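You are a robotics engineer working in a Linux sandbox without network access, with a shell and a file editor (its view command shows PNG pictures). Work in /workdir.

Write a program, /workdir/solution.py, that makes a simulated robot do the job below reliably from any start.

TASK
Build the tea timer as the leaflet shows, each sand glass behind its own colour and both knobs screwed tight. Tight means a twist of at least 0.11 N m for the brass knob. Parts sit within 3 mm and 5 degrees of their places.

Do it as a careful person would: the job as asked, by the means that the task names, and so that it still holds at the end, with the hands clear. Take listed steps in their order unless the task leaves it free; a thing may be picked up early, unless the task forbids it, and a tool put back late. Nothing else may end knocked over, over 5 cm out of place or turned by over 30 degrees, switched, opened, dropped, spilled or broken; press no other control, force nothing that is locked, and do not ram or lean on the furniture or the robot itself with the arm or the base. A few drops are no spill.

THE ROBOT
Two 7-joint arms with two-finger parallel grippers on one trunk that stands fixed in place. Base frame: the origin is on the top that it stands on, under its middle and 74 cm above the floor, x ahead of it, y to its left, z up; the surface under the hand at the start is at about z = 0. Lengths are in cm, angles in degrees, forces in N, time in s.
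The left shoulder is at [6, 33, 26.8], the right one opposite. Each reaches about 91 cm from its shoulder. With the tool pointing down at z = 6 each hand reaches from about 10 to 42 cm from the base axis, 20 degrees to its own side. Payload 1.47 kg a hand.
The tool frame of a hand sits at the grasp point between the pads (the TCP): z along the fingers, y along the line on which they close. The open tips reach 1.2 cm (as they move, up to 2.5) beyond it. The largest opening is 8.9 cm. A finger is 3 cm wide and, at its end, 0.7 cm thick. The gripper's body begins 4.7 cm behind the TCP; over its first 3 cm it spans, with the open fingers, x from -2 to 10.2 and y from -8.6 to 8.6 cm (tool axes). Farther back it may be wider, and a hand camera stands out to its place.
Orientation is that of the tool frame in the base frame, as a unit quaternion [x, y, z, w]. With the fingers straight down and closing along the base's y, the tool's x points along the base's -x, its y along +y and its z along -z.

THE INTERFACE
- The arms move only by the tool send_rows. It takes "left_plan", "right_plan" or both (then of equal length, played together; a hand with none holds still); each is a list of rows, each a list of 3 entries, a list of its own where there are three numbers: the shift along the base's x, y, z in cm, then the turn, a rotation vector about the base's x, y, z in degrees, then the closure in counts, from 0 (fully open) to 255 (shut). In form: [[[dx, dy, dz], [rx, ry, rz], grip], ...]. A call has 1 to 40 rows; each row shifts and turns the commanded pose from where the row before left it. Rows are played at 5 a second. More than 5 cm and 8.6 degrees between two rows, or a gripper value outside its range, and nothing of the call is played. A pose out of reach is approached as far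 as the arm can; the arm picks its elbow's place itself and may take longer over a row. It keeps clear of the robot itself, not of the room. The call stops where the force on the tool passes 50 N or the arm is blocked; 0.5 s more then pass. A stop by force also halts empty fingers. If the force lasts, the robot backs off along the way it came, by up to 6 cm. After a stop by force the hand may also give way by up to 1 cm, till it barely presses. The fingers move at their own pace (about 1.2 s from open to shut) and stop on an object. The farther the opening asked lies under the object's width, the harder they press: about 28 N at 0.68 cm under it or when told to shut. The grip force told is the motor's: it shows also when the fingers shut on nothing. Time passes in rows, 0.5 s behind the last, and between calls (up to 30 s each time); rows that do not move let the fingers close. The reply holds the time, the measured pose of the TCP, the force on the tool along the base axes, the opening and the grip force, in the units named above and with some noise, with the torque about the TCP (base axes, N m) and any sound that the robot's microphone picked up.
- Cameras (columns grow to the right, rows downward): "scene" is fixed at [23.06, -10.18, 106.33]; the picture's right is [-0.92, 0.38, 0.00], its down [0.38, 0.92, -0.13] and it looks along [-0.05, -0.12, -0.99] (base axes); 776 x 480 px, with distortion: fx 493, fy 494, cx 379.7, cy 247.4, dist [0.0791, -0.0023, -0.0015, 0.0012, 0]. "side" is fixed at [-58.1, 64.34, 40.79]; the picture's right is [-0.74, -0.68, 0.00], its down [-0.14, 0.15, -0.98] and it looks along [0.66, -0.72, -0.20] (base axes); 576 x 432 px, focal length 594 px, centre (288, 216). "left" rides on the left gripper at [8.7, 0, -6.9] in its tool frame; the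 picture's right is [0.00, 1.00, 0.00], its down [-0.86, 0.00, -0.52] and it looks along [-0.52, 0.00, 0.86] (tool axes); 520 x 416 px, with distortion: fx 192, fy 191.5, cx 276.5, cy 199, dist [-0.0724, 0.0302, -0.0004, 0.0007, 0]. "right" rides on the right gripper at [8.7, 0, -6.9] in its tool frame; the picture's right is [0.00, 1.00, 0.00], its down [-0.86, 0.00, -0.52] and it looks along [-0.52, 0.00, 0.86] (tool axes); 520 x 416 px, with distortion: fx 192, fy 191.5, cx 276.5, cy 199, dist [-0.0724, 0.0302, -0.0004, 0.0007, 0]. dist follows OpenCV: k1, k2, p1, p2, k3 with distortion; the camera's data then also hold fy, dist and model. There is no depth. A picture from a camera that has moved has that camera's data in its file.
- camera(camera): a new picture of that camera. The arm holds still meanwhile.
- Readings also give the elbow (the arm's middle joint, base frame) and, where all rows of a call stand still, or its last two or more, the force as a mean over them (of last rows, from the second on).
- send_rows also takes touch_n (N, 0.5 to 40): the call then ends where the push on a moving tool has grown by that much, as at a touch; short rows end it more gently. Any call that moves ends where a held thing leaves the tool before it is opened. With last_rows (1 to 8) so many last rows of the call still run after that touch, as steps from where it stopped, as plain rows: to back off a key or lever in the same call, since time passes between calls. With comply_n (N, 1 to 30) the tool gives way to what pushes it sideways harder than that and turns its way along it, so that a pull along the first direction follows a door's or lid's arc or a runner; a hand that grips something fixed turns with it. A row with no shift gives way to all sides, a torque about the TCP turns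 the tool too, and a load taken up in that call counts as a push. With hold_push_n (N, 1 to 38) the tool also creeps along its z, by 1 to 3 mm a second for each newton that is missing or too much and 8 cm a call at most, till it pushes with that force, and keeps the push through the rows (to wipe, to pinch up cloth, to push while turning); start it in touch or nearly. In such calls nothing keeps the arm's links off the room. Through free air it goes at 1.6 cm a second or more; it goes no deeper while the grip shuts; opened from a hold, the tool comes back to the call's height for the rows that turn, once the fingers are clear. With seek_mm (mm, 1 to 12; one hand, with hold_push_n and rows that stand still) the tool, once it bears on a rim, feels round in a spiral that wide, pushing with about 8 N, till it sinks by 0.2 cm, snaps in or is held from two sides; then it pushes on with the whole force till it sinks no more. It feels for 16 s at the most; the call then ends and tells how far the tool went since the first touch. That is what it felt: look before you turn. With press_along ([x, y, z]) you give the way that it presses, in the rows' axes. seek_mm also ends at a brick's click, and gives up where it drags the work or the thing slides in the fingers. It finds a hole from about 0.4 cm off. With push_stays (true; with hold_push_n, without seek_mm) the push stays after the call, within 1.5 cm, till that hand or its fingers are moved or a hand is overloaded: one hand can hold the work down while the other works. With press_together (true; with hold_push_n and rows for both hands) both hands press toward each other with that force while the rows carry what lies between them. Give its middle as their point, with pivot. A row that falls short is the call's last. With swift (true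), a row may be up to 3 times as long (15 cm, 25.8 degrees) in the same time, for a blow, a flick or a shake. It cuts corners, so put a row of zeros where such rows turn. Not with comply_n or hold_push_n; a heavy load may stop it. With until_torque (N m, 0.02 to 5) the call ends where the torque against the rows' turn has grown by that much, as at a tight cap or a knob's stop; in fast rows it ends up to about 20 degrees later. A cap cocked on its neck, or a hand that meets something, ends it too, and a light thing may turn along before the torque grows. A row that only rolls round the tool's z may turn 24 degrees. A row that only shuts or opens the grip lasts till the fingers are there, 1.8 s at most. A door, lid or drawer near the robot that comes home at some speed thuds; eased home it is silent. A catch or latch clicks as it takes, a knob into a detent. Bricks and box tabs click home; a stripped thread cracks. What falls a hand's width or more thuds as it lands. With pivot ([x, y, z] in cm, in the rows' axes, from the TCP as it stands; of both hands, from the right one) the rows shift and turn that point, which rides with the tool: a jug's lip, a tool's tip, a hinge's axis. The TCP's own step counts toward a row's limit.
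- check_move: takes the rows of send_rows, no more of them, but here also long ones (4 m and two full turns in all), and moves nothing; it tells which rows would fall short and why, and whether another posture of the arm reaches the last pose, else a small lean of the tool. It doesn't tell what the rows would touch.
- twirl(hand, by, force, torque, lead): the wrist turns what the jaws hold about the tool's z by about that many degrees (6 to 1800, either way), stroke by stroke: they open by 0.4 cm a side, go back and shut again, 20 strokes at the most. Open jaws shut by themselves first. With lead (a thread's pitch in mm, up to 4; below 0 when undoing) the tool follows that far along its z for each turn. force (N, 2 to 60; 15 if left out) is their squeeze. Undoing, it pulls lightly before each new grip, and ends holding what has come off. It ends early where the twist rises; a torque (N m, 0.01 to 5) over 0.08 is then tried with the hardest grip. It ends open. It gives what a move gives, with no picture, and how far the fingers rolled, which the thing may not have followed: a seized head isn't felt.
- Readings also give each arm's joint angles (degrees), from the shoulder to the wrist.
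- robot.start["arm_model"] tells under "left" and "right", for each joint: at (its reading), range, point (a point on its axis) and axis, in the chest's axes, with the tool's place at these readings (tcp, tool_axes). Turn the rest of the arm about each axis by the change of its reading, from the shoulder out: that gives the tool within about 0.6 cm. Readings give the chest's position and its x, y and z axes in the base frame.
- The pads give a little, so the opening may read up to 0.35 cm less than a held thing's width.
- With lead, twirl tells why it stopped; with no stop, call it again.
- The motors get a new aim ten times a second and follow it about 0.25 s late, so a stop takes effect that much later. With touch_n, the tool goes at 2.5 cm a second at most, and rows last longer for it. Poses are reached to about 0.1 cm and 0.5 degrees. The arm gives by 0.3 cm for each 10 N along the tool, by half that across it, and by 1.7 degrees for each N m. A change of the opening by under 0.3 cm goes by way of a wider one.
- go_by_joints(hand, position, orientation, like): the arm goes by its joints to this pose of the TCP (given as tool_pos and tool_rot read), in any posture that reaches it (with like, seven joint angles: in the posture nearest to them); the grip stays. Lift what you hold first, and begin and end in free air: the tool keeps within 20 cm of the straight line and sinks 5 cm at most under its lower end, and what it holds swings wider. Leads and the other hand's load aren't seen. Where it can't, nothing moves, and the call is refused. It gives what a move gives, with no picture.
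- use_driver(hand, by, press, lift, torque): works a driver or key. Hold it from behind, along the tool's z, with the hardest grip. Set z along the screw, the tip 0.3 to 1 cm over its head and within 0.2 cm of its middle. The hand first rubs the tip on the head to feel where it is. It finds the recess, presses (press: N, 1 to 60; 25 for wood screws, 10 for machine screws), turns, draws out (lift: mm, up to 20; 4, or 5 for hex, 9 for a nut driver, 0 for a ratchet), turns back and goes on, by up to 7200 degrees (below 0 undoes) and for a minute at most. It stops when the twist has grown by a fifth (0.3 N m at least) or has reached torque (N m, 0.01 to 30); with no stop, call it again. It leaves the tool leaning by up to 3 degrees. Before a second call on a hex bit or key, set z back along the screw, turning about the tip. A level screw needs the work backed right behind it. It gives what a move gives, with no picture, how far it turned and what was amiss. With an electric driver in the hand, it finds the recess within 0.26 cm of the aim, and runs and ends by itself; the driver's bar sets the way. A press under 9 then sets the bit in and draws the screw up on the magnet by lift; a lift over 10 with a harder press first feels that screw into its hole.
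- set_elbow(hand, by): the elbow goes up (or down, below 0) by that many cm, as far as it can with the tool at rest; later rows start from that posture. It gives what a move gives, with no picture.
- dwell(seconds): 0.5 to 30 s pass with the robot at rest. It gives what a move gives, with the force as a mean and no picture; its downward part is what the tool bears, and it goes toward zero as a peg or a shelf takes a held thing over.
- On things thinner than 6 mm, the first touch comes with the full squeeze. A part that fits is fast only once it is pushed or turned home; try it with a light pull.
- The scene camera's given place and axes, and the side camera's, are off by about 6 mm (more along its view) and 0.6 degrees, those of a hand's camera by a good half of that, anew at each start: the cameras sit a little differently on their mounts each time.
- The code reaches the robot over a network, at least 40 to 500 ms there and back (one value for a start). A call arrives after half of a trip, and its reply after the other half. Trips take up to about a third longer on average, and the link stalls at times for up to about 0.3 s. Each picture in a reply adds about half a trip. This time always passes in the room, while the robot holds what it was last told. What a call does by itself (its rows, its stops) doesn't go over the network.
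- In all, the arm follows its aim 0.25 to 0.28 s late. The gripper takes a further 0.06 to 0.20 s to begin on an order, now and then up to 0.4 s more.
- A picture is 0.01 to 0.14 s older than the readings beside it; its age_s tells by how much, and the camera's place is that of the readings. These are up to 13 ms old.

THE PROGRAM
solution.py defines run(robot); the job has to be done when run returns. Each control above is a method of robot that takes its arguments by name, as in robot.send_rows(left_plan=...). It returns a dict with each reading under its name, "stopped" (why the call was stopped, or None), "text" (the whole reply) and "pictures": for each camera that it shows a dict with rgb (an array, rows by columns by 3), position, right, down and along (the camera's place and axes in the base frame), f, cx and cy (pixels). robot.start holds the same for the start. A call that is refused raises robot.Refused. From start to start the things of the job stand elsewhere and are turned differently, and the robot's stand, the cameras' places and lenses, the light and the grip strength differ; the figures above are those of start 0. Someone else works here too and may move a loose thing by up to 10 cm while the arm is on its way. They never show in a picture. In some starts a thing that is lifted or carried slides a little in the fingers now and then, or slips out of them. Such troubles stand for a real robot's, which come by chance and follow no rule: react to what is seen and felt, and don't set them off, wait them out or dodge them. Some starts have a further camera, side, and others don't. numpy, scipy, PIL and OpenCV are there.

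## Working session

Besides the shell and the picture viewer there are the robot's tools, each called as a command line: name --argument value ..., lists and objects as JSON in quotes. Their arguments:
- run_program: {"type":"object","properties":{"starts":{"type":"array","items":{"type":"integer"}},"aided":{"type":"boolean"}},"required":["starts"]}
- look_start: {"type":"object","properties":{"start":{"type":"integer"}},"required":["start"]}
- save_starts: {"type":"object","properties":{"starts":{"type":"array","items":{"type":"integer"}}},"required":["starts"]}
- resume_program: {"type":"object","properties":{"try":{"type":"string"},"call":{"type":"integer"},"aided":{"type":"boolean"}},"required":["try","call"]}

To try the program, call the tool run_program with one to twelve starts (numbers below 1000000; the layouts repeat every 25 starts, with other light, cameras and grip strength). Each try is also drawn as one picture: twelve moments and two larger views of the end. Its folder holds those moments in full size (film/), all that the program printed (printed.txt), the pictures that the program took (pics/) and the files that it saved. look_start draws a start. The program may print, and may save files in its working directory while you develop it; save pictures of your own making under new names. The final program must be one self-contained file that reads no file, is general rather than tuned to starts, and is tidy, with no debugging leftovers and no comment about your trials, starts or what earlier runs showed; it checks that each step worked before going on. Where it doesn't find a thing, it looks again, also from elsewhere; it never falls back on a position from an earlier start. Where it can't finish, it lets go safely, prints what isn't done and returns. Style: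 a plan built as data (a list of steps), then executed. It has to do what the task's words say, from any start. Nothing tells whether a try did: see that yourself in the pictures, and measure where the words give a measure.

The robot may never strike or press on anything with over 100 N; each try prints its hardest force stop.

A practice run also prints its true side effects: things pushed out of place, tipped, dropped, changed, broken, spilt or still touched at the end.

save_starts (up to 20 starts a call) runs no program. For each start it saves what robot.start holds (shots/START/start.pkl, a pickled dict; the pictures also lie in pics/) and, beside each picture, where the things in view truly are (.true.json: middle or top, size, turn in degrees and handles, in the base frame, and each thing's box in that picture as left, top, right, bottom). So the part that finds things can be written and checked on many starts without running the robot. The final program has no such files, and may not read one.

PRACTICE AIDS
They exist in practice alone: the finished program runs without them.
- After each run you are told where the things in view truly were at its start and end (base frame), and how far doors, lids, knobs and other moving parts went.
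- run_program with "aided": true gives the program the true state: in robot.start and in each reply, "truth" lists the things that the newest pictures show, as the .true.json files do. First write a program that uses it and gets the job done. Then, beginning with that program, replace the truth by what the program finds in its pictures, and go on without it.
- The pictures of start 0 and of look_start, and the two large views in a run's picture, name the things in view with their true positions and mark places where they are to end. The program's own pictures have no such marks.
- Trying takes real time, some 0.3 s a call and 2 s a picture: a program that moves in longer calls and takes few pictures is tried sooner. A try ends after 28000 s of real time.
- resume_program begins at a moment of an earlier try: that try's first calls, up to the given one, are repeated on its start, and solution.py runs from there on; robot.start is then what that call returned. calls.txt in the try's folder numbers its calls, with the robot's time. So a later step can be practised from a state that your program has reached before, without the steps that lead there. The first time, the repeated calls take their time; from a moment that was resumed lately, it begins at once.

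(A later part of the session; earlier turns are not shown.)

```bash
cd /workdir && cat src/40_shapes.py src/50_vision.py
```

```text
# ---------------------------------------------------------------------------- what the things look like

class Round:
    """A turned solid; its profile lists radius and height of its corners and seams from foot to top."""

    def __init__(self, profile, x=0.0, y=0.0):
        self.at = np.array([x, y, 0])
        self.corners = np.array([(0, profile[0][1]), *profile, (0, profile[-1][1])], float)

    def holds(self, points):
        radius = np.interp(points[..., 2], self.corners[1:-1, 1], self.corners[1:-1, 0], 0, 0)
        return norm((points - self.at)[..., :2]) < radius - 0.03

    def edges(self, eye):
        """Points and directions of the rims and flanks that show from the eye's place."""
        seen = np.array([norm((eye - self.at)[:2]), eye[2]])
        normals = unit(np.diff(self.corners, axis=0)[:, ::-1] * [1, -1])
        found = []
        for i, (radius, z) in enumerate(self.corners[1:-1]):
            points, along = ring(0, 0, z, radius)
            sight = np.column_stack([seen[0] * points[:, 0] / radius - radius, seen[1] - points[:, 2]])
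            below, above = normals[i:i + 2] @ sight.T > 0
            shows = (below != above) | (below & above & (not 0.5 < normals[i] @ normals[i + 1] < 0.9999))
            found.append((points[shows], along[shows]))
        for low, high, normal in zip(self.corners, self.corners[1:], normals):
            reach = low @ normal - normal[1] * seen[1]
            if abs(reach) < normal[0] * seen[0]:
                for side in (1, -1):
                    turn = rot_z(side * math.degrees(math.acos(reach / (normal[0] * seen[0]))))
                    found.append(stroke(turn @ [low[0], 0, low[1]], turn @ [high[0], 0, high[1]]))
        points, along = join(found)
        turn = rot_z(heading(eye - self.at))
        return points @ turn.T + self.at, along @ turn.T


class Slab:
    """A block, of which the edges of the top face and the lines drawn on it count."""

    def __init__(self, length, width, top, lines=()):
        self.half, self.lines = np.array([length, width, top]) / 2, list(lines)

    def holds(self, points):
        return (np.abs(points - self.half * Z) < self.half - 0.02).all(-1)

    def edges(self, eye):
        points, along = oblong(0, 0, 2 * self.half[2], *self.half[:2])
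        side_shows = (unit(eye - points) * np.cross(along, Z)).sum(1)
        distinct = (side_shows < 0.03) | (side_shows > 0.3)
        return join([(points[distinct], along[distinct])] + self.lines)


class Lines:
    """Bare edges that hide nothing."""

    def __init__(self, lines):
        self.lines = lines

    def holds(self, points):
        return np.zeros(points.shape[:-1], bool)

    def edges(self, eye):
        return join(self.lines)


def stroke(start, end):
    count = max(1, round(norm(end - start) / 0.35))
    return start + np.outer((np.arange(count) + 0.5) / count, end - start), np.tile(unit(end - start), (count, 1))


def ring(x, y, z, radius):
    turns = rot_z(np.linspace(0, 360, 12 + 4 * round(4 * radius), endpoint=False))
    return radius * turns[:, :, 0] + [x, y, z], turns[:, :, 1]


def oblong(x, y, z, half_x, half_y):
    corners = np.array([[-1, -1, 0], [1, -1, 0], [1, 1, 0], [-1, 1, 0]]) * [half_x, half_y, 0] + [x, y, z]
    return join([stroke(corners[i - 1], corners[i]) for i in range(4)])


def join(lines):
    return np.vstack([points for points, _ in lines]), np.vstack([along for _, along in lines])


class Shape:
    """Solids, each at a pose, and marks: (stuff, weight, points) where that stuff shows or, below 0, doesn't.

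    The cover is another shape, which may hide some of this one.
    """

    def __init__(self, solids, marks=(), poses=None, cover=None):
        self.solids, self.poses, self.cover = solids, poses or [Pose()] * len(solids), cover
        self.marks = [(stuff, weight, np.array(points, float)) for stuff, weight, points in marks]

    def plus(self, other, pose):
        return Shape(self.solids + other.solids, self.marks, self.poses + [pose @ at for at in other.poses])

    def among(self, other, pose):
        return Shape(self.solids, self.marks, self.poses, Shape([]).plus(other, pose))

    def hides(self, points, eye):
        rays = points[:, None] + unit(eye - points)[:, None] * np.linspace(0.3, 4.2, 28)[:, None] ** 2
        return np.any([solid.holds(at.inv()(rays)).any(1) for solid, at in zip(self.solids, self.poses)], 0)

    def uncovered(self, points, eye):
        return ~self.cover.hides(points, eye) if self.cover else True

    def outline(self, eye):
        lines = [solid.edges(at.inv()(eye)) for solid, at in zip(self.solids, self.poses)]
        points, along = join([(at(points), along @ at.r.T) for (points, along), at in zip(lines, self.poses)])
        shows = ~self.hides(points, eye) & self.uncovered(points, eye)
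        return points[shows], along[shows]


def spots(xs, ys, zs):
    return [(x, y, z) for x in xs for y in ys for z in zs]


BOARD_TOP, BASE_TOP, SOCKET_FLOOR, ROD_TOP, ROW_Y = 0.9, 2.2, 1.4, 12.6, 0.6
GLASS_LENGTH, SPINDLE_LENGTH, BAR_THICKNESS, KNOB_HEIGHT = 10.3, 8.65, 0.8, 1.9
SOCKET_X = {"green": -4, "red": 0, "yellow": 4}
ROD_X = (-8, 8)
PAGE = Pose(r=rot_vec([63, 0, 0]))

BASE = Shape(
    [Slab(19.6, 7.2, BASE_TOP, [ring(x, ROW_Y, BASE_TOP, 1.115) for x in SOCKET_X.values()]
          + [oblong(x, -1.65, BASE_TOP, 1.75, 0.5) for x in SOCKET_X.values()])]
    + [Round([(0.28, BASE_TOP), (0.28, ROD_TOP - 0.1)], x, ROW_Y) for x in ROD_X],
    [(colour, 0.2, spots([x - 1, x, x + 1], [-1.65], [BASE_TOP])) for colour, x in SOCKET_X.items()]
    + [("white", 0.4, spots([-9, -6.5, 6.5, 9], [-2.6, 0, 2.6], [BASE_TOP])),
       ("white", -0.3, spots([-8, 8], [-5.5, 5.5], [BASE_TOP]))])
GLASSES = {colour: Shape(
    [Round([(1.035, z) for z in (0, 1.8, 8.2, 9.42)] + [(0.81, 9.42), (0.81, 10.02), (0.58, GLASS_LENGTH)])],
    [(colour, 1, spots([-0.5, 0.5], [-0.5, 0.5], [8.7]) + [(0, 0, 10)]),
     (colour, -0.5, spots([-1.7, 1.7], [-1.7, 1.7], [8.7]))]) for colour in SOCKET_X}
SPINDLE = Shape(
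    [Round([(0.82, 0), (0.82, SPINDLE_LENGTH), (0.35, SPINDLE_LENGTH), (0.35, SPINDLE_LENGTH + 0.001)])],
    [("hole", 0.5, [(0, 0, SPINDLE_LENGTH)]), ("beech", 0.5, spots([0], [0], [1, 3, 5])),
     ("hole", -0.5, spots([-0.45, 0.45], [-0.45, 0.45], [SPINDLE_LENGTH]))])
BAR = Shape(
    [Slab(19.66, 3.42, BAR_THICKNESS, [ring(x, 0, BAR_THICKNESS, 0.86) for x in SOCKET_X.values()]
          + [ring(x, 0, BAR_THICKNESS, 0.355) for x in ROD_X])],
    [("hole", 0.6, spots([-8, -4.5, -3.5, -0.5, 0.5, 3.5, 4.5, 8], [0], [BAR_THICKNESS])),
     ("wood", 0.4, spots([-9, -6, -2, 2, 6, 9], [-1, 1], [BAR_THICKNESS])),
     ("hole", -0.8, spots([-8.8, -7.2, -6, -2, 2, 6, 7.2, 8.8], [0], [BAR_THICKNESS]))])
KNOB = Shape(
    [Round([(1.04, 0), (1.04, 1.23), (0.9, 1.56), (0.6, 1.81), (0.25, KNOB_HEIGHT)])],
    [("yellow", 1, spots([-0.5, 0.5], [-0.5, 0.5], [0.9])),
     ("yellow", -1, spots([-1.4, 1.4], [-1.4, 1.4], [0.9]) + [(0, 2, 0.9), (0, -2, 0.9), (2, 0, 0.9), (-2, 0, 0.9)])])
BOARDS = [Shape([Slab(length, width, BOARD_TOP)],
                [("board", 1, oblong(0, 0, BOARD_TOP, length / 2 - 0.7, width / 2 - 0.7)[0][::8]),
                 ("board", -1, oblong(0, 0, BOARD_TOP, length / 2 + 1, width / 2 + 1)[0][::8])])
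          for length, width in ((22, 19), (19, 16))]
OPEN_FINGERS = Shape([Lines([stroke(*np.array(ends) * [1, side, 1]) for side in (1, -1) for ends in (
    [(-1, 4.445, 0.95), (1.2, 4.445, 0.95)], [(-1.3, 4.445, 0.6), (-1.3, 4.445, -2.3)],
    [(1.5, 4.75, 1.1), (1.5, 5.3, 1.1)], [(1.5, 5.33, 0.9), (1.5, 5.33, -0.4)])])])
LEAFLET = Shape(
    [Slab(42, 29.7, 0)],
    [("white", 1, PAGE(spots(range(-20, 21, 5), [1, 3], [0]))),
     ("white", -0.7, spots(range(-20, 21, 5), [-1.5], [0]) + spots([-23, 23], [0.5, 2], [0]))],
    [PAGE @ Pose([0, 14.85, 0])])
# The long parts as they look from above when they have fallen over.
BESIDE = spots([0], [-1.7, 1.7], [1, 4, 8]) + [(0, 0, -1)]
LYING_GLASSES = {colour: Shape(shape.solids, [(colour, 1, spots([0], [-0.4, 0.4], [0.9, 8.7, 9.6])), (colour, -1, BESIDE)])
                 for colour, shape in GLASSES.items()}
LYING_SPINDLE = Shape(SPINDLE.solids, [("beech", 1, spots([0], [-0.4, 0.4], np.linspace(0.4, 8.25, 6))),
                                       ("beech", -1, BESIDE + [(0, 0, SPINDLE_LENGTH + 1)])])
# The long parts as they look from close by, on the side of their x axis, while they are held.
HELD_GLASSES = {colour: Shape(shape.solids, [(colour, 1, spots([1], [-0.3, 0.3], [0.5, 1.3, 8.5])),
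                                             (colour, -1, spots([1], [-0.3, 0.3], [-0.6, 2.3, 7.9]))])
                for colour, shape in GLASSES.items()}
HELD_SPINDLE = Shape([Round([(0.82, z) for z in (0, 1, 1.35, 7.3, 7.65, SPINDLE_LENGTH)]
                            + [(0.35, SPINDLE_LENGTH), (0.35, SPINDLE_LENGTH + 0.001)])])


# ---------------------------------------------------------------------------- seeing

def ramp(values, low, high):
    return np.clip((values - low) / (high - low), 0, 1)


def sample(image, pixels, how=cv2.INTER_LINEAR):
    grid = pixels.astype(np.float32).reshape(-1, pixels.shape[-2], 2)
    return cv2.remap(image, grid, None, how).reshape(pixels.shape[:-1] + image.shape[2:])


def lattice(reach_x, reach_y, reach_z, step):
    return np.array(spots(*(step * np.arange(-round(reach / step), round(reach / step) + 1)
                            for reach in (reach_x, reach_y, reach_z))))


class Lens:
    """What has been learned of one hand's camera: how it sits on its mount, and how it shows the table."""

    def __init__(self):
        self.mount, self.table, self.calibrated = None, None, False

    def find_place(self, views):
        """Finds where the camera sits from how it sees its own open fingers."""
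        own = [View(view.picture, self, Pose()) for view in views]
        fingers = settle(OPEN_FINGERS, [Pose()], own, lattice(0.9, 0.9, 1.4, 0.13))[1]
        self.mount = fit(OPEN_FINGERS, fingers, own, [0.2, 0.2, 0.2, 0, 0, 0.2]).inv() @ self.mount

    def find_aim(self, views, shape, pose):
        """Finds how the camera is turned from views of one thing from several headings; returns its pose."""
        pose = fit(shape, pose, views, [1, 1, 0.1, 0.1, 0.1, 5], reaches=(6, 4, 3, 2, 1.5, 1.5),
                   mount_spread=[0.05, 0.06, 0, 0.5, 0.5, 0])
        self.mount = self.mount.shifted(pose.p[2] * Z)
        self.calibrated = bool(likeness(shape, pose.at_height(0), views)[0] > 0.5)
        return pose.at_height(0)


class View:
    """One picture from a hand's camera, less what the fingers at this gap and the spheres of a load hide."""

    def __init__(self, picture, lens, tool, gap=None, load=NO_LOAD):
        self.picture, self.lens, self.tool = picture, lens, tool
        self.image = picture["rgb"].astype(np.float32)
        if lens.mount is None:
            axes = np.column_stack([picture[name] for name in ("right", "down", "along")])
            lens.mount = tool.inv() @ Pose(picture["position"], Rotation.from_matrix(axes).as_matrix())
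        self.focal = np.array([picture["f"], picture.get("fy", picture["f"])])
        self.centre = np.array([picture["cx"], picture["cy"]])
        self.distortion = picture.get("dist", np.zeros(5))
        self.free = np.ones(self.image.shape[:2], np.float32)
        blocks = [] if gap is None else self.fingers(gap)
        if len(load):
            blocks.append(np.vstack([sphere[:3] + sphere[3] * unit(lattice(1, 1, 1, 1)) for sphere in load]))
        for corners in blocks:
            cv2.fillConvexPoly(self.free, cv2.convexHull(self.project(tool(corners)).round().astype(np.int32)), 0)
        self.free[int(self.project(tool([3, 0, -4.7]))[1]):] = 0
        if lens.table is None:
            pixels = self.project(np.array(spots(range(10, 35), range(-45, 45), [0])))
            lens.table = np.median(sample(self.image, pixels)[sample(self.free, pixels) > 0.99], 0)
        self.stuff, self.grain = self.sort_colours(), self.edge_field()

    @staticmethod
    def fingers(gap):
        """Corners of blocks round the fingers, in the tool's frame."""
        half, tip = gap / 2, finger_reach(gap) + 0.2
        pad = spots([-1.6, 1.6], [half - 0.05, half + 1], [tip]) + spots([-1.6, 1.6], [half - 0.05, half + 1.5], [-2])
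        link = spots([-1.2, 1.5], [half + 0.3, half + 2], [tip - 3.9]) + spots([-1, 0.7], [half + 1, half + 6], [-4.7])
        return [np.array(part) * [1, side, 1] for part in (pad, link) for side in (1, -1)]

    @property
    def eye(self):
        return self.tool @ self.lens.mount

    def project(self, points, eye=None):
        local = (eye or self.eye).inv()(points)
        depth = np.maximum(local[..., 2], 0.3 * norm(local))
        x, y = local[..., 0] / depth, local[..., 1] / depth
        k1, k2, p1, p2, k3 = self.distortion
        r = x * x + y * y
        grow = 1 + r * (k1 + r * (k2 + r * k3)) + 99 * (local[..., 2] < 0)
        return np.stack([x * grow + 2 * p1 * x * y + p2 * (r + 2 * x * x),
                         y * grow + p1 * (r + 2 * y * y) + 2 * p2 * x * y], -1) * self.focal + self.centre

    def sort_colours(self):
        """For each kind of stuff, how much each pixel looks like it, judged against the table's wood."""
        log = np.log((cv2.GaussianBlur(self.image, (0, 0), 0.6) + 6) / (self.lens.table + 6))
        light, red, warm = log[..., 1], log[..., 0] - log[..., 1], log[..., 1] - log[..., 2]
        dip = cv2.morphologyEx(log[..., 0], cv2.MORPH_BLACKHAT, cv2.getStructuringElement(cv2.MORPH_ELLIPSE, (21, 21)))
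        plain = ramp(np.abs(red - 0.04), 0.3, 0.15)
        return {"green": ramp(red, -0.3, -0.55), "red": ramp(red, 0.25, 0.55),
                "yellow": plain * ramp(warm, 0.28, 0.55),
                "beech": plain * ramp(warm, 0.04, 0.14) * ramp(warm, 0.55, 0.4),
                "wood": plain * ramp(warm, -0.1, -0.03) * ramp(warm, 0.55, 0.4),
                "white": ramp(np.abs(red + 0.17), 0.1, 0.05) * ramp(warm, -0.1, -0.17) * ramp(light, -0.8, -0.5),
                "board": ramp(np.abs(red - 0.04), 0.14, 0.08) * ramp(warm, 0.02, -0.05) * ramp(light, -0.15, -0.35),
                "hole": ramp(dip, 0.15, 0.6)}

    def edge_field(self):
        """The direction of the edge at each pixel as a doubled angle, as long as the edge is distinct."""
        log = np.log(self.image + 12)
        log = cv2.GaussianBlur(2 * log - log.mean(-1, keepdims=True), (0, 0), 0.8)
        down, right = np.gradient(log, axis=(0, 1))
        tensor = np.stack([right * right - down * down, 2 * right * down, right * right + down * down], -1).mean(2)
        tensor = cv2.GaussianBlur(tensor, (0, 0), 0.7)
        return tensor[..., :2] / (tensor[..., 2:] + 0.04 ** 2) * self.free[..., None]

    def outline(self, shape, pose):
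        """The shape's edge points that this picture shows, their pixels, and the edges' normals there."""
        points, along = shape.outline(pose.inv()(self.eye.p))
        pixels = self.project(pose(points))
        normals = unit(self.project(pose(points + 0.01 * along)) - pixels)[:, ::-1] * [1, -1]
        shows = sample(self.free, pixels[:, None] + normals[:, None] * [[-2], [2]]).min(1) > 0.99
        return points[shows], pixels[shows], normals[shows]

    def edges_near(self, pixels, normals, reach):
        """Where the clearest edge lies along each normal, and how distinct it is."""
        steps = np.arange(-reach - 1, reach + 1.1, 0.25)
        lines = pixels[:, None] + normals[:, None] * steps[:, None]
        sideways = 0.6 * normals[:, None, ::-1] * [1, -1]
        colours = np.mean([sample(self.image, lines + k * sideways, cv2.INTER_CUBIC) for k in (-1, 0, 1)], 0)
        slope, steps = norm(colours[:, 6:] - colours[:, :-6]), steps[4:-4]
        before, here, after = slope[:, :-2], slope[:, 1:-1], slope[:, 2:]
        peaks = here * ((here >= before) & (here > after))
        best = np.arange(len(pixels)), np.argmax(peaks * np.exp(-0.5 * (steps / reach) ** 2), 1)
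        offset = steps[best[1]] + 0.125 * ((before - after) / np.minimum(before - 2 * here + after, -1e-3))[best]
        distinct = ramp(peaks[best] / (norm(colours.mean(1)) + 60), 0.03, 0.12)
        return pixels + normals * np.clip(offset, -reach, reach)[:, None], distinct

    def weight(self, points):
        return np.minimum((30 / norm(points - self.eye.p)) ** 2, 1)


def likeness(shape, pose, views, shifts=np.zeros((1, 3))):
    """How well the pictures show the shape at a pose moved by each of the shifts: by edges, and by colours."""
    sums, counts = np.zeros((1 + len(shape.marks), len(shifts))), np.full(1 + len(shape.marks), 1e-3)
    for view in views:
        points, _, normals = view.outline(shape, pose)
        if len(points) < 8:
            continue
        doubled = np.column_stack([normals[:, 0] ** 2 - normals[:, 1] ** 2, 2 * normals.prod(1)])
        seen = [(sample(view.grain, view.project(pose(points) + shifts[:, None])) * doubled).sum(-1)]
        for stuff, _, marks in shape.marks:
            shows = sample(view.free, view.project(pose(marks))) > 0.99
            shows &= shape.uncovered(marks, pose.inv()(view.eye.p))
            seen.append(sample(view.stuff[stuff], view.project(pose(marks) + shifts[:, None]))[:, shows])
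        sums += view.weight(pose.p) * np.array([values.sum(1) for values in seen])
        counts += view.weight(pose.p) * np.array([values.shape[1] for values in seen])
    means = sums / counts[:, None]
    return means[0], np.array([weight for _, weight, _ in shape.marks]) @ means[1:]


def settle(shape, poses, views, shifts):
    """Of some poses, each moved by each of the shifts, the one that the pictures show best, behind its score."""
    scores = np.array([np.mean(likeness(shape, pose, views, shifts), 0) for pose in poses])
    i, j = np.unravel_index(scores.argmax(), scores.shape)
    return scores[i, j], poses[i].shifted(shifts[j])


def fit(shape, pose, views, spread, frame=None, reaches=(3, 2, 1.5, 1.5), mount_spread=(0,) * 6):
    """The pose at which the shape's outline lies on the pictures' edges.

    The spread tells how far the given pose may be off, along and about the frame's axes. With a
    mount_spread, the camera's place on the hand is fitted too.
    """
    lens, mount, frame = views[0].lens, views[0].lens.mount, frame or Pose(pose.p)
    spread = np.diag([*spread, *mount_spread])
    spread = spread[spread.any(1)]
    values = np.zeros(len(spread))

    def apply(trial):
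        change = trial @ spread
        lens.mount = nudged(mount, change[6:], Pose())
        return nudged(pose, change[:6], frame)

    def misses(trial):
        at = apply(trial)
        return np.concatenate([((view.project(at(points)) - edges) * normals).sum(1)
                               for view, points, normals, edges, _ in matches])

    for reach in reaches:
        outlines = [(view, *view.outline(shape, apply(values))) for view in views]
        matches = [(view, points, normals, *view.edges_near(pixels, normals, reach))
                   for view, points, pixels, normals in outlines if len(points)]
        if not matches:
            break
        distinct, miss = np.concatenate([match[4] for match in matches]), misses(values)
        slopes = np.column_stack([misses(values + step) - miss for step in 1e-3 * np.eye(len(values))]) / 1e-3
        change = 0 * values
        for _ in range(6):
            weighted = slopes.T * distinct / (1 + ((miss + slopes @ change) / (0.3 * reach)) ** 2)
            change = -np.linalg.solve(weighted @ slopes + np.eye(len(values)), weighted @ miss + values)
        values = values + change
    return apply(values)


class Search:
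    """Looks for things all over a patch of the table, in some pictures."""
    STEP = 0.3

    def __init__(self, views, low, high):
        self.views, self.layers = views, {}
        self.grid = np.stack(np.meshgrid(*(np.arange(a, b, self.STEP) for a, b in zip(low[:2], high[:2])), [0.0],
                                         indexing="ij"), -1)[:, :, 0]

    def layer(self, stuff, z):
        """How much each place at one height looks like some stuff, over all pictures."""
        if (stuff, z) not in self.layers:
            total, weights = 0, 0.1
            for view in self.views:
                pixels = view.project(self.grid + z * Z)
                weight = sample(view.free, pixels) * view.weight(self.grid + z * Z)
                total, weights = total + weight * sample(view.stuff[stuff], pixels), weights + weight
            self.layers[stuff, z] = (total / weights).astype(np.float32)
        return self.layers[stuff, z]

    def guesses(self, shape, rests, count):
        """The poses, each one of the rests moved along the table, at which the shape's colours fit best."""
        best, which = np.full(self.grid.shape[:2], -9, np.float32), np.zeros(self.grid.shape[:2], int)
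        for i, rest in enumerate(rests):
            score = np.zeros_like(best)
            for stuff, weight, marks in shape.marks:
                for x, y, z in rest(marks):
                    shift = np.array([[1, 0, -y / self.STEP], [0, 1, -x / self.STEP]])
                    score += weight / len(marks) * cv2.warpAffine(self.layer(stuff, round(z / 0.3) * 0.3), shift,
                                                                  best.shape[::-1])
            which[score > best] = i
            best = np.maximum(best, score)
        peaks = np.argwhere(best >= np.maximum(cv2.dilate(best, np.ones((9, 9))), 0.15))
        peaks = sorted(map(tuple, peaks), key=lambda peak: -best[peak])[:count]
        return [rests[which[peak]].shifted(self.grid[peak]) for peak in peaks]

    def find(self, shape, rest, headings, count=6):
        """Scores and poses of what may be this shape, resting in this way at any of the headings."""
        turns = np.linspace(-0.6, 0.6, 5) * headings.step if len(headings) > 1 else [0]
        return [settle(shape, [Pose(guess.p, rot_z(turn) @ guess.r) for turn in turns], self.views,
                       lattice(0.6, 0.6, 0, 0.15))
                for guess in self.guesses(shape, [flat_pose(0, 0, yaw) @ rest for yaw in headings], count)]
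```

```bash
cd /workdir && cat src/60_cell.py src/80_plan.py
```

```text
# ---------------------------------------------------------------------------- the things and where they are

# shape and blocks: what it looks like and the room it takes; levels: the heights at which it may stand;
# headings: how it may be turned; holder: the room taken by what it stands in at first; sure: the least score
# at which it counts as found; lying and held: what it looks like on its side and in the hand.
Kind = namedtuple("Kind", "shape blocks levels headings holder sure lying held",
                  defaults=(range(1), [], 0.55, None, None))
TABLE_OR_BOARD = (0, BOARD_TOP)
TABLE = [-6, -78], [64, 78]


def post(radius, height, x=0.0, y=0.0):
    return box(Pose(), [x, y, height / 2], [0, 0, max(height / 2 - 0.7 * radius, 0)], radius)


def slab(length, width, top, x=0.0):
    return box(Pose(), [x, 0, top / 2], [length / 2, width / 2, abs(top) / 2])


KINDS = {
    "base": Kind(BASE, [slab(19.6, 7.2, BASE_TOP)] + [post(0.3, ROD_TOP, x, ROW_Y) for x in ROD_X], [0],
                 range(0, 360, 6), sure=0.45),
    "leaflet": Kind(LEAFLET, [box(PAGE, [0, 14.85, -3], [21, 14.85, 3], 0.3), box(Pose(), [0, 11, 0], [21, 9, 3])],
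                    [0], range(-120, -59, 3), sure=0.62),
    "small board": Kind(BOARDS[1], [slab(19, 16, BOARD_TOP)], [0], range(0, 180, 4), sure=0.63),
    "large board": Kind(BOARDS[0], [slab(22, 19, BOARD_TOP)], [0], range(0, 180, 4), sure=0.45),
    **{f"{colour} glass": Kind(shape, [post(1.04, GLASS_LENGTH)], TABLE_OR_BOARD, holder=[slab(3, 3, 0.5)],
                               lying=LYING_GLASSES[colour], held=HELD_GLASSES[colour])
       for colour, shape in GLASSES.items()},
    "top bar": Kind(BAR, [slab(19.6, 3.4, BAR_THICKNESS)], (*TABLE_OR_BOARD, 2.1), range(0, 180, 4),
                    [slab(1.4, 4.8, top, x) for x in (-5, 5) for top in (0.4, -1.2)], sure=0.63),
    **dict.fromkeys(("first spindle", "second spindle"),
                    Kind(SPINDLE, [post(0.82, SPINDLE_LENGTH)], TABLE_OR_BOARD, holder=[post(0.3, 5)],
                         lying=LYING_SPINDLE, held=HELD_SPINDLE)),
    **dict.fromkeys(("first knob", "second knob"), Kind(KNOB, [post(1.04, KNOB_HEIGHT)], TABLE_OR_BOARD)),
}


def moved(blocks, pose):
    return [block._replace(pose=pose @ block.pose) for block in blocks]


def middle(name, pose):
    return pose(KINDS[name].blocks[0].pose.p)


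def resting(name, tilt):
    """How a round part rests at the table's origin: on its foot (0), its side (90) or its head (180)."""
    block = KINDS[name].blocks[0]
    return Pose(block.rounding * Z if tilt == 90 else block.pose.p, rot_y(tilt)) @ block.pose.inv()


class Cell:
    """The robot, and what it knows of the things in front of it."""

    def __init__(self, robot):
        self.robot, self.readings = robot, robot.start
        self.arms = {hand: Arm(self, hand) for hand in SHOULDER}
        self.lenses = {hand: Lens() for hand in SHOULDER}
        self.worker = self.arms["right"]
        self.places = {}    # the poses of loose things
        self.fitted = {}    # the poses of fitted parts on the base
        self.done = set()
        self.holders = []

    def call(self, name, **arguments):
        reply = getattr(self.robot, name)(**arguments)
        if "left_tool_pos" in reply:
            self.readings = reply
        return reply

    def pose_of(self, name):
        return self.places["base"] @ self.fitted[name] if name in self.fitted else self.places[name]

    def blocks(self, names):
        return [block for name in names for block in moved(KINDS[name].blocks, self.pose_of(name))]

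    def boxes(self, skip=()):
        """The room that the table and all on it take."""
        return [box(Pose(), [0, 0, -50], [200, 200, 50])] + self.holders + self.blocks(self.places.keys() - skip)

    def level(self, point):
        """The height of the table or of the board under a point."""
        boards = self.blocks(name for name in self.places if name.endswith("board"))
        return BOARD_TOP if gap_to_boxes(point[None] * [1, 1, 0], 0, boards) < 0.5 else 0

    def walls(self):
        """How far ahead, to the left and to the right the arms may go."""
        ahead = self.places["leaflet"].p[0] + 21.5 if "leaflet" in self.places else 50
        side = self.places["base"].p[1] if "base" in self.places else None
        return np.array([ahead, 47, 47] if side is None else [ahead, max(64 + side, 47), max(64 - side, 47)])

    def timer(self, without=None):
        """The shape of the timer as far as it is built."""
        shape = BASE
        for name in sorted(self.fitted.keys() - {without}):
            shape = shape.plus(KINDS[name].shape, self.fitted[name])
        return shape

    def among_timer(self, name, shape, pose):
        return shape.among(self.timer(without=name), pose.inv() @ self.places["base"])

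    def shape_of(self, name, pose):
        kind = KINDS[name]
        return self.timer() if name == "base" else kind.lying if kind.lying and pose.tilt > 45 else kind.shape

    # ---- looking

    def look(self, arm):
        arm.send([STILL])
        arm.true_up()
        picture = self.call("camera", camera=arm.hand)["pictures"][arm.hand]
        return View(picture, self.lenses[arm.hand], arm.pose, arm.gap + 0.1, arm.load)

    def look_from(self, arm, options, roll=0):
        """A view from the handiest of some options, in a list that is empty where none of them can be had."""
        option = arm.take_up(arm.stances(options, arm.gap, self.boxes(), arm.load, roll, arm.joints))
        if not option:
            return []
        arm.move(option.pose)
        return [self.look(arm)]

    def sweep(self, arm):
        """Views of the whole table."""
        side = 1 if arm.hand == "right" else -1
        return [view for y, lean in ((-32, 0), (-20, 15), (-7, 0), (10, 15), (24, 0))
                for view in self.look_from(arm, [Option(Pose([30, side * y, 32], pointing_down(0) @ rot_y(lean)))])]

    def circle(self, arm, spot, close=False):
        """Views of a spot from up to three sides."""
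        poses = [Pose(spot + rot_z(yaw) @ (5 * X), pointing_down(yaw)) for yaw in range(0, 360, 30)]
        options = [Option(arm.stage(pose), 20) for pose in poses]
        if close:
            options += [Option(Pose(spot + above * Z, pose.r), above) for pose in poses for above in (7, 12)]
        views = []
        for _ in range(3):
            views += self.look_from(arm, [option for option in options if all(
                abs(wrap(option.pose.yaw - view.tool.yaw)) > 50 for view in views)])
        return views

    def calibrate(self, arm):
        """Turns the open hand over the base, once, to learn how its camera sits."""
        lens = self.lenses[arm.hand]
        if lens.calibrated:
            return []
        arm.set_gap(FULL_GAP)
        poses = [arm.stage(Pose(self.places["base"].p, pointing_down(yaw))).at_height(19) for yaw in range(0, 360, 30)]
        views, home = self.look_from(arm, [Option(pose) for pose in poses], roll=110), arm.aim
        if not views:
            raise Trouble(f"the {arm.hand} hand can't look at the base")
        for way in (1, -1):
            turned = (Pose(home.p, rot_z(way * angle) @ home.r) for angle in (110, 80, 50))
            goal = next(filter(arm.is_clear, turned), None)
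            if goal:
                arm.move(goal, turn_step=20)
                views.append(self.look(arm))
                arm.move(home, turn_step=20)
        lens.find_place(views)
        if not self.find("base", Search(views, home.p - 25, home.p + 25)):
            raise Missing("base")
        self.places["base"] = lens.find_aim(views, self.timer(), self.places["base"])
        return views

    # ---- finding things

    def is_free(self, name, pose):
        """Whether a thing could be at this pose, given where the others are."""
        others = self.places.keys() - {name, *(self.fitted if name == "base" else ())}
        if name.endswith("board"):
            return all(norm(pose.p - self.places[other].p) > 15 for other in others if other.endswith("board"))
        return gap_to_boxes(middle(name, pose)[None], 0, self.blocks(others)) > 0.3

    def find(self, name, search, fallen=False):
        """Looks for a thing, which may have fallen over, all through a search; notes its place if it is found."""
        kind = KINDS[name]
        ways = [(Pose(), kind.headings)] + [(resting(name, 90), range(0, 360, 8))] * bool(fallen and kind.lying)
        found = [(score - 0.1 * (level != self.level(middle(name, pose))), pose, len(headings) > 1)
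                 for rest, headings in ways for level in kind.levels
                 for score, pose in search.find(self.shape_of(name, rest), rest.shifted(level * Z), headings)
                 if score > kind.sure and self.is_free(name, pose)]
        if found:
            _, pose, turns = max(found, key=lambda entry: entry[0])
            self.places[name] = fit(self.shape_of(name, pose), pose, search.views, [1, 1, 0, 0, 0, 3 * turns])
        return bool(found)

    def confirm(self, name, views, reach=0.9):
        """Whether the views show a thing about where it is thought to be; if so its place is refined."""
        pose = self.places[name]
        shape = self.shape_of(name, pose)
        turns = (0, -2, 2) if len(KINDS[name].headings) > 1 or 45 < pose.tilt < 135 else (0,)
        pose = settle(shape, [Pose(pose.p, rot_z(turn) @ pose.r) for turn in turns], views,
                      lattice(reach, reach, 0, 0.15))[1]
        pose = fit(shape, pose, views, [1, 1, 0, 0, 0, 3 * (len(turns) > 1)])
        edges, colours = likeness(shape, pose, views)
        if edges[0] < 0.4 or (colours[0] < 0.3 and name != "base"):
            return False
        self.places[name] = pose
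        return True

    def inspect(self, name, arm):
        """Looks from close by at how a part has come to rest."""
        pose, centre = self.places[name], middle(name, self.places[name])
        shape, views = self.shape_of(name, pose), self.circle(arm, centre, close=True)
        if not views:
            return
        guesses = [pose]
        if shape is KNOB:
            under = Pose(centre).at_height(self.level(centre))
            guesses = [under @ flat_pose(0, 0, yaw) @ resting(name, tilt)
                       for yaw, tilt in [(0, 0), (0, 180)] + [(yaw, 90) for yaw in range(0, 360, 20)]]
        seen = []
        for guess in guesses:
            guess = settle(shape, [guess], views, lattice(0.6, 0.6, 0, 0.1))[1]
            lies = shape is BAR or 45 < guess.tilt < 135
            spread = [0.3, 0.3, 0, 0, 0, 6 * lies] if shape is KNOB or not lies else [0.3, 0.3, 0.4, 3, 3, 3]
            seen.append(fit(shape, guess, views, spread, Pose(middle(name, guess))))
        self.places[name] = max(seen, key=lambda at: likeness(shape, at, views)[0][0])

    def find_again(self, name):
        """Looks for a thing round its last place, and then all over the table; tells whether it is found."""
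        spot, arms = self.pose_of(name).p, [self.worker] + [self.worker.other] * (not len(self.worker.load))
        for arm in arms:
            if name != "base":
                self.calibrate(arm)
            views = self.circle(arm, spot)
            if (views and self.find(name, Search(views, spot - 16, spot + 16), fallen=True)
                    or self.find(name, Search(views + self.sweep(arm), *TABLE), fallen=True)):
                if name != "base":
                    self.inspect(name, arm)
                return True
        return False

    def seat_error(self, name, views):
        """By how much the views show a fitted part too high; None where they don't show it there."""
        pose = self.pose_of(name)
        shape = self.among_timer(name, KINDS[name].shape, pose)
        seen = settle(shape, [pose], views, lattice(0, 0, 1, 0.1))[1]
        seen = fit(shape, seen, views, [0.04, 0.04, 0.5, 0.5, 0.5, 0.3])
        log(name, "check", np.ravel(likeness(shape, seen, views)), seen.p - pose.p, terr(name, pose))
        return seen.p[2] - pose.p[2] if likeness(shape, seen, views)[0] > 0.4 else None

    def review(self):
        """Looks at the timer from some sides; returns each fitted part's seat error."""
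        views = self.circle(self.worker, self.places["base"].p)
        if not views or not self.confirm("base", views):
            raise Missing("base")
        return {name: self.seat_error(name, views) for name in self.fitted}

    def survey(self):
        """Sends the arms to rest, and finds the base, the leaflet, the boards and all parts."""
        left, right = self.arms["left"], self.arms["right"]
        for arm in sorted(self.arms.values(), key=lambda arm: abs(arm.pose.p[1])):
            arm.move(arm.aim.at_height(max(arm.aim.p[2], 34)))
        for arm in (left, right, left):
            arm.travel(arm.rest_joints())
        views = []
        for arm, again in ((right, False), (left, False), (right, True), (left, True)):
            boards = [at.p for name, at in self.places.items() if name.endswith("board") and again]
            seen = [view for spot in boards for view in self.circle(arm, spot)] or self.sweep(arm)
            views += seen
            if seen and not self.lenses[arm.hand].calibrated:
                self.lenses[arm.hand].find_place(seen)
            search = Search(seen, *TABLE)
            if all([name in self.places or self.find(name, search) for name in ("leaflet", "base")]):
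                with suppress(Trouble):
                    views += self.calibrate(arm)
                search = Search(views, *TABLE)
                for name in list(KINDS)[2:]:
                    self.find(name, search)
            missing = [name for name in KINDS if name not in self.places and not (again and name.endswith("board"))]
            if not missing:
                self.holders = [block for name, at in self.places.items() for block in moved(KINDS[name].holder, at)]
                return
        raise Trouble(f"not in sight: {', '.join(missing)}")


# ---------------------------------------------------------------------------- the plan

Step = namedtuple("Step", "skill name part x")
PLAN = [
    Step(Fitting, "green glass", GLASS_PART, SOCKET_X["green"]),
    Step(Fitting, "red glass", GLASS_PART, SOCKET_X["red"]),
    Step(Fitting, "yellow glass", GLASS_PART, SOCKET_X["yellow"]),
    Step(Fitting, "first spindle", SPINDLE_PART, ROD_X[0]),
    Step(Fitting, "second spindle", SPINDLE_PART, ROD_X[1]),
    Step(Fitting, "top bar", BAR_PART, 0),
    Step(Screwing, "first knob", KNOB_PART, ROD_X[0]),
    Step(Screwing, "second knob", KNOB_PART, ROD_X[1]),
]
MOST_SETBACKS = 6


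def build(cell, jobs):
    """Carries out the first job that isn't done until none is left, and recovers from troubles on the way."""
    setbacks, job, setback = Counter(), None, None
    while undone := [each for each in jobs if each.name not in cell.done]:
        try:
            if setback:
                job.recover(setback)
            else:
                job = undone[0]
                job.carry_out()
                cell.done.add(job.name)
            setback = None
        except (Trouble, cell.robot.Refused) as trouble:
            log("TROUBLE", trouble)
            setback = trouble
            setbacks[job.name] += 1
            if setbacks[job.name] > MOST_SETBACKS:
                raise
    for name, error in cell.review().items():
        if error is None or error > 0.3:
            print(f"The last look doesn't show the {name} in its place.")


def stand_clear(cell, jobs):
    """Sets down what is still held, opens the hands and sends the arms to rest."""
    for job in jobs:
        with suppress(Trouble, cell.robot.Refused):
            job.let_go()
    for arm in (cell.worker, cell.worker.other):
        with suppress(Trouble, cell.robot.Refused):
            if not len(arm.load):
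                arm.set_gap(min(arm.gap + 1, FULL_GAP))
            arm.travel(arm.rest_joints())


def run(robot):
    cell = Cell(robot)
    jobs = [step.skill(cell, step.name, step.part, step.x) for step in PLAN]
    try:
        cell.survey()
        build(cell, jobs)
    except (Trouble, robot.Refused) as trouble:
        print(f"Stopped: {trouble}.")
    stand_clear(cell, jobs)
    undone = [step.name for step in PLAN if step.name not in cell.done]
    print(f"Not done: {', '.join(undone)}." if undone else "All steps are done.")
```

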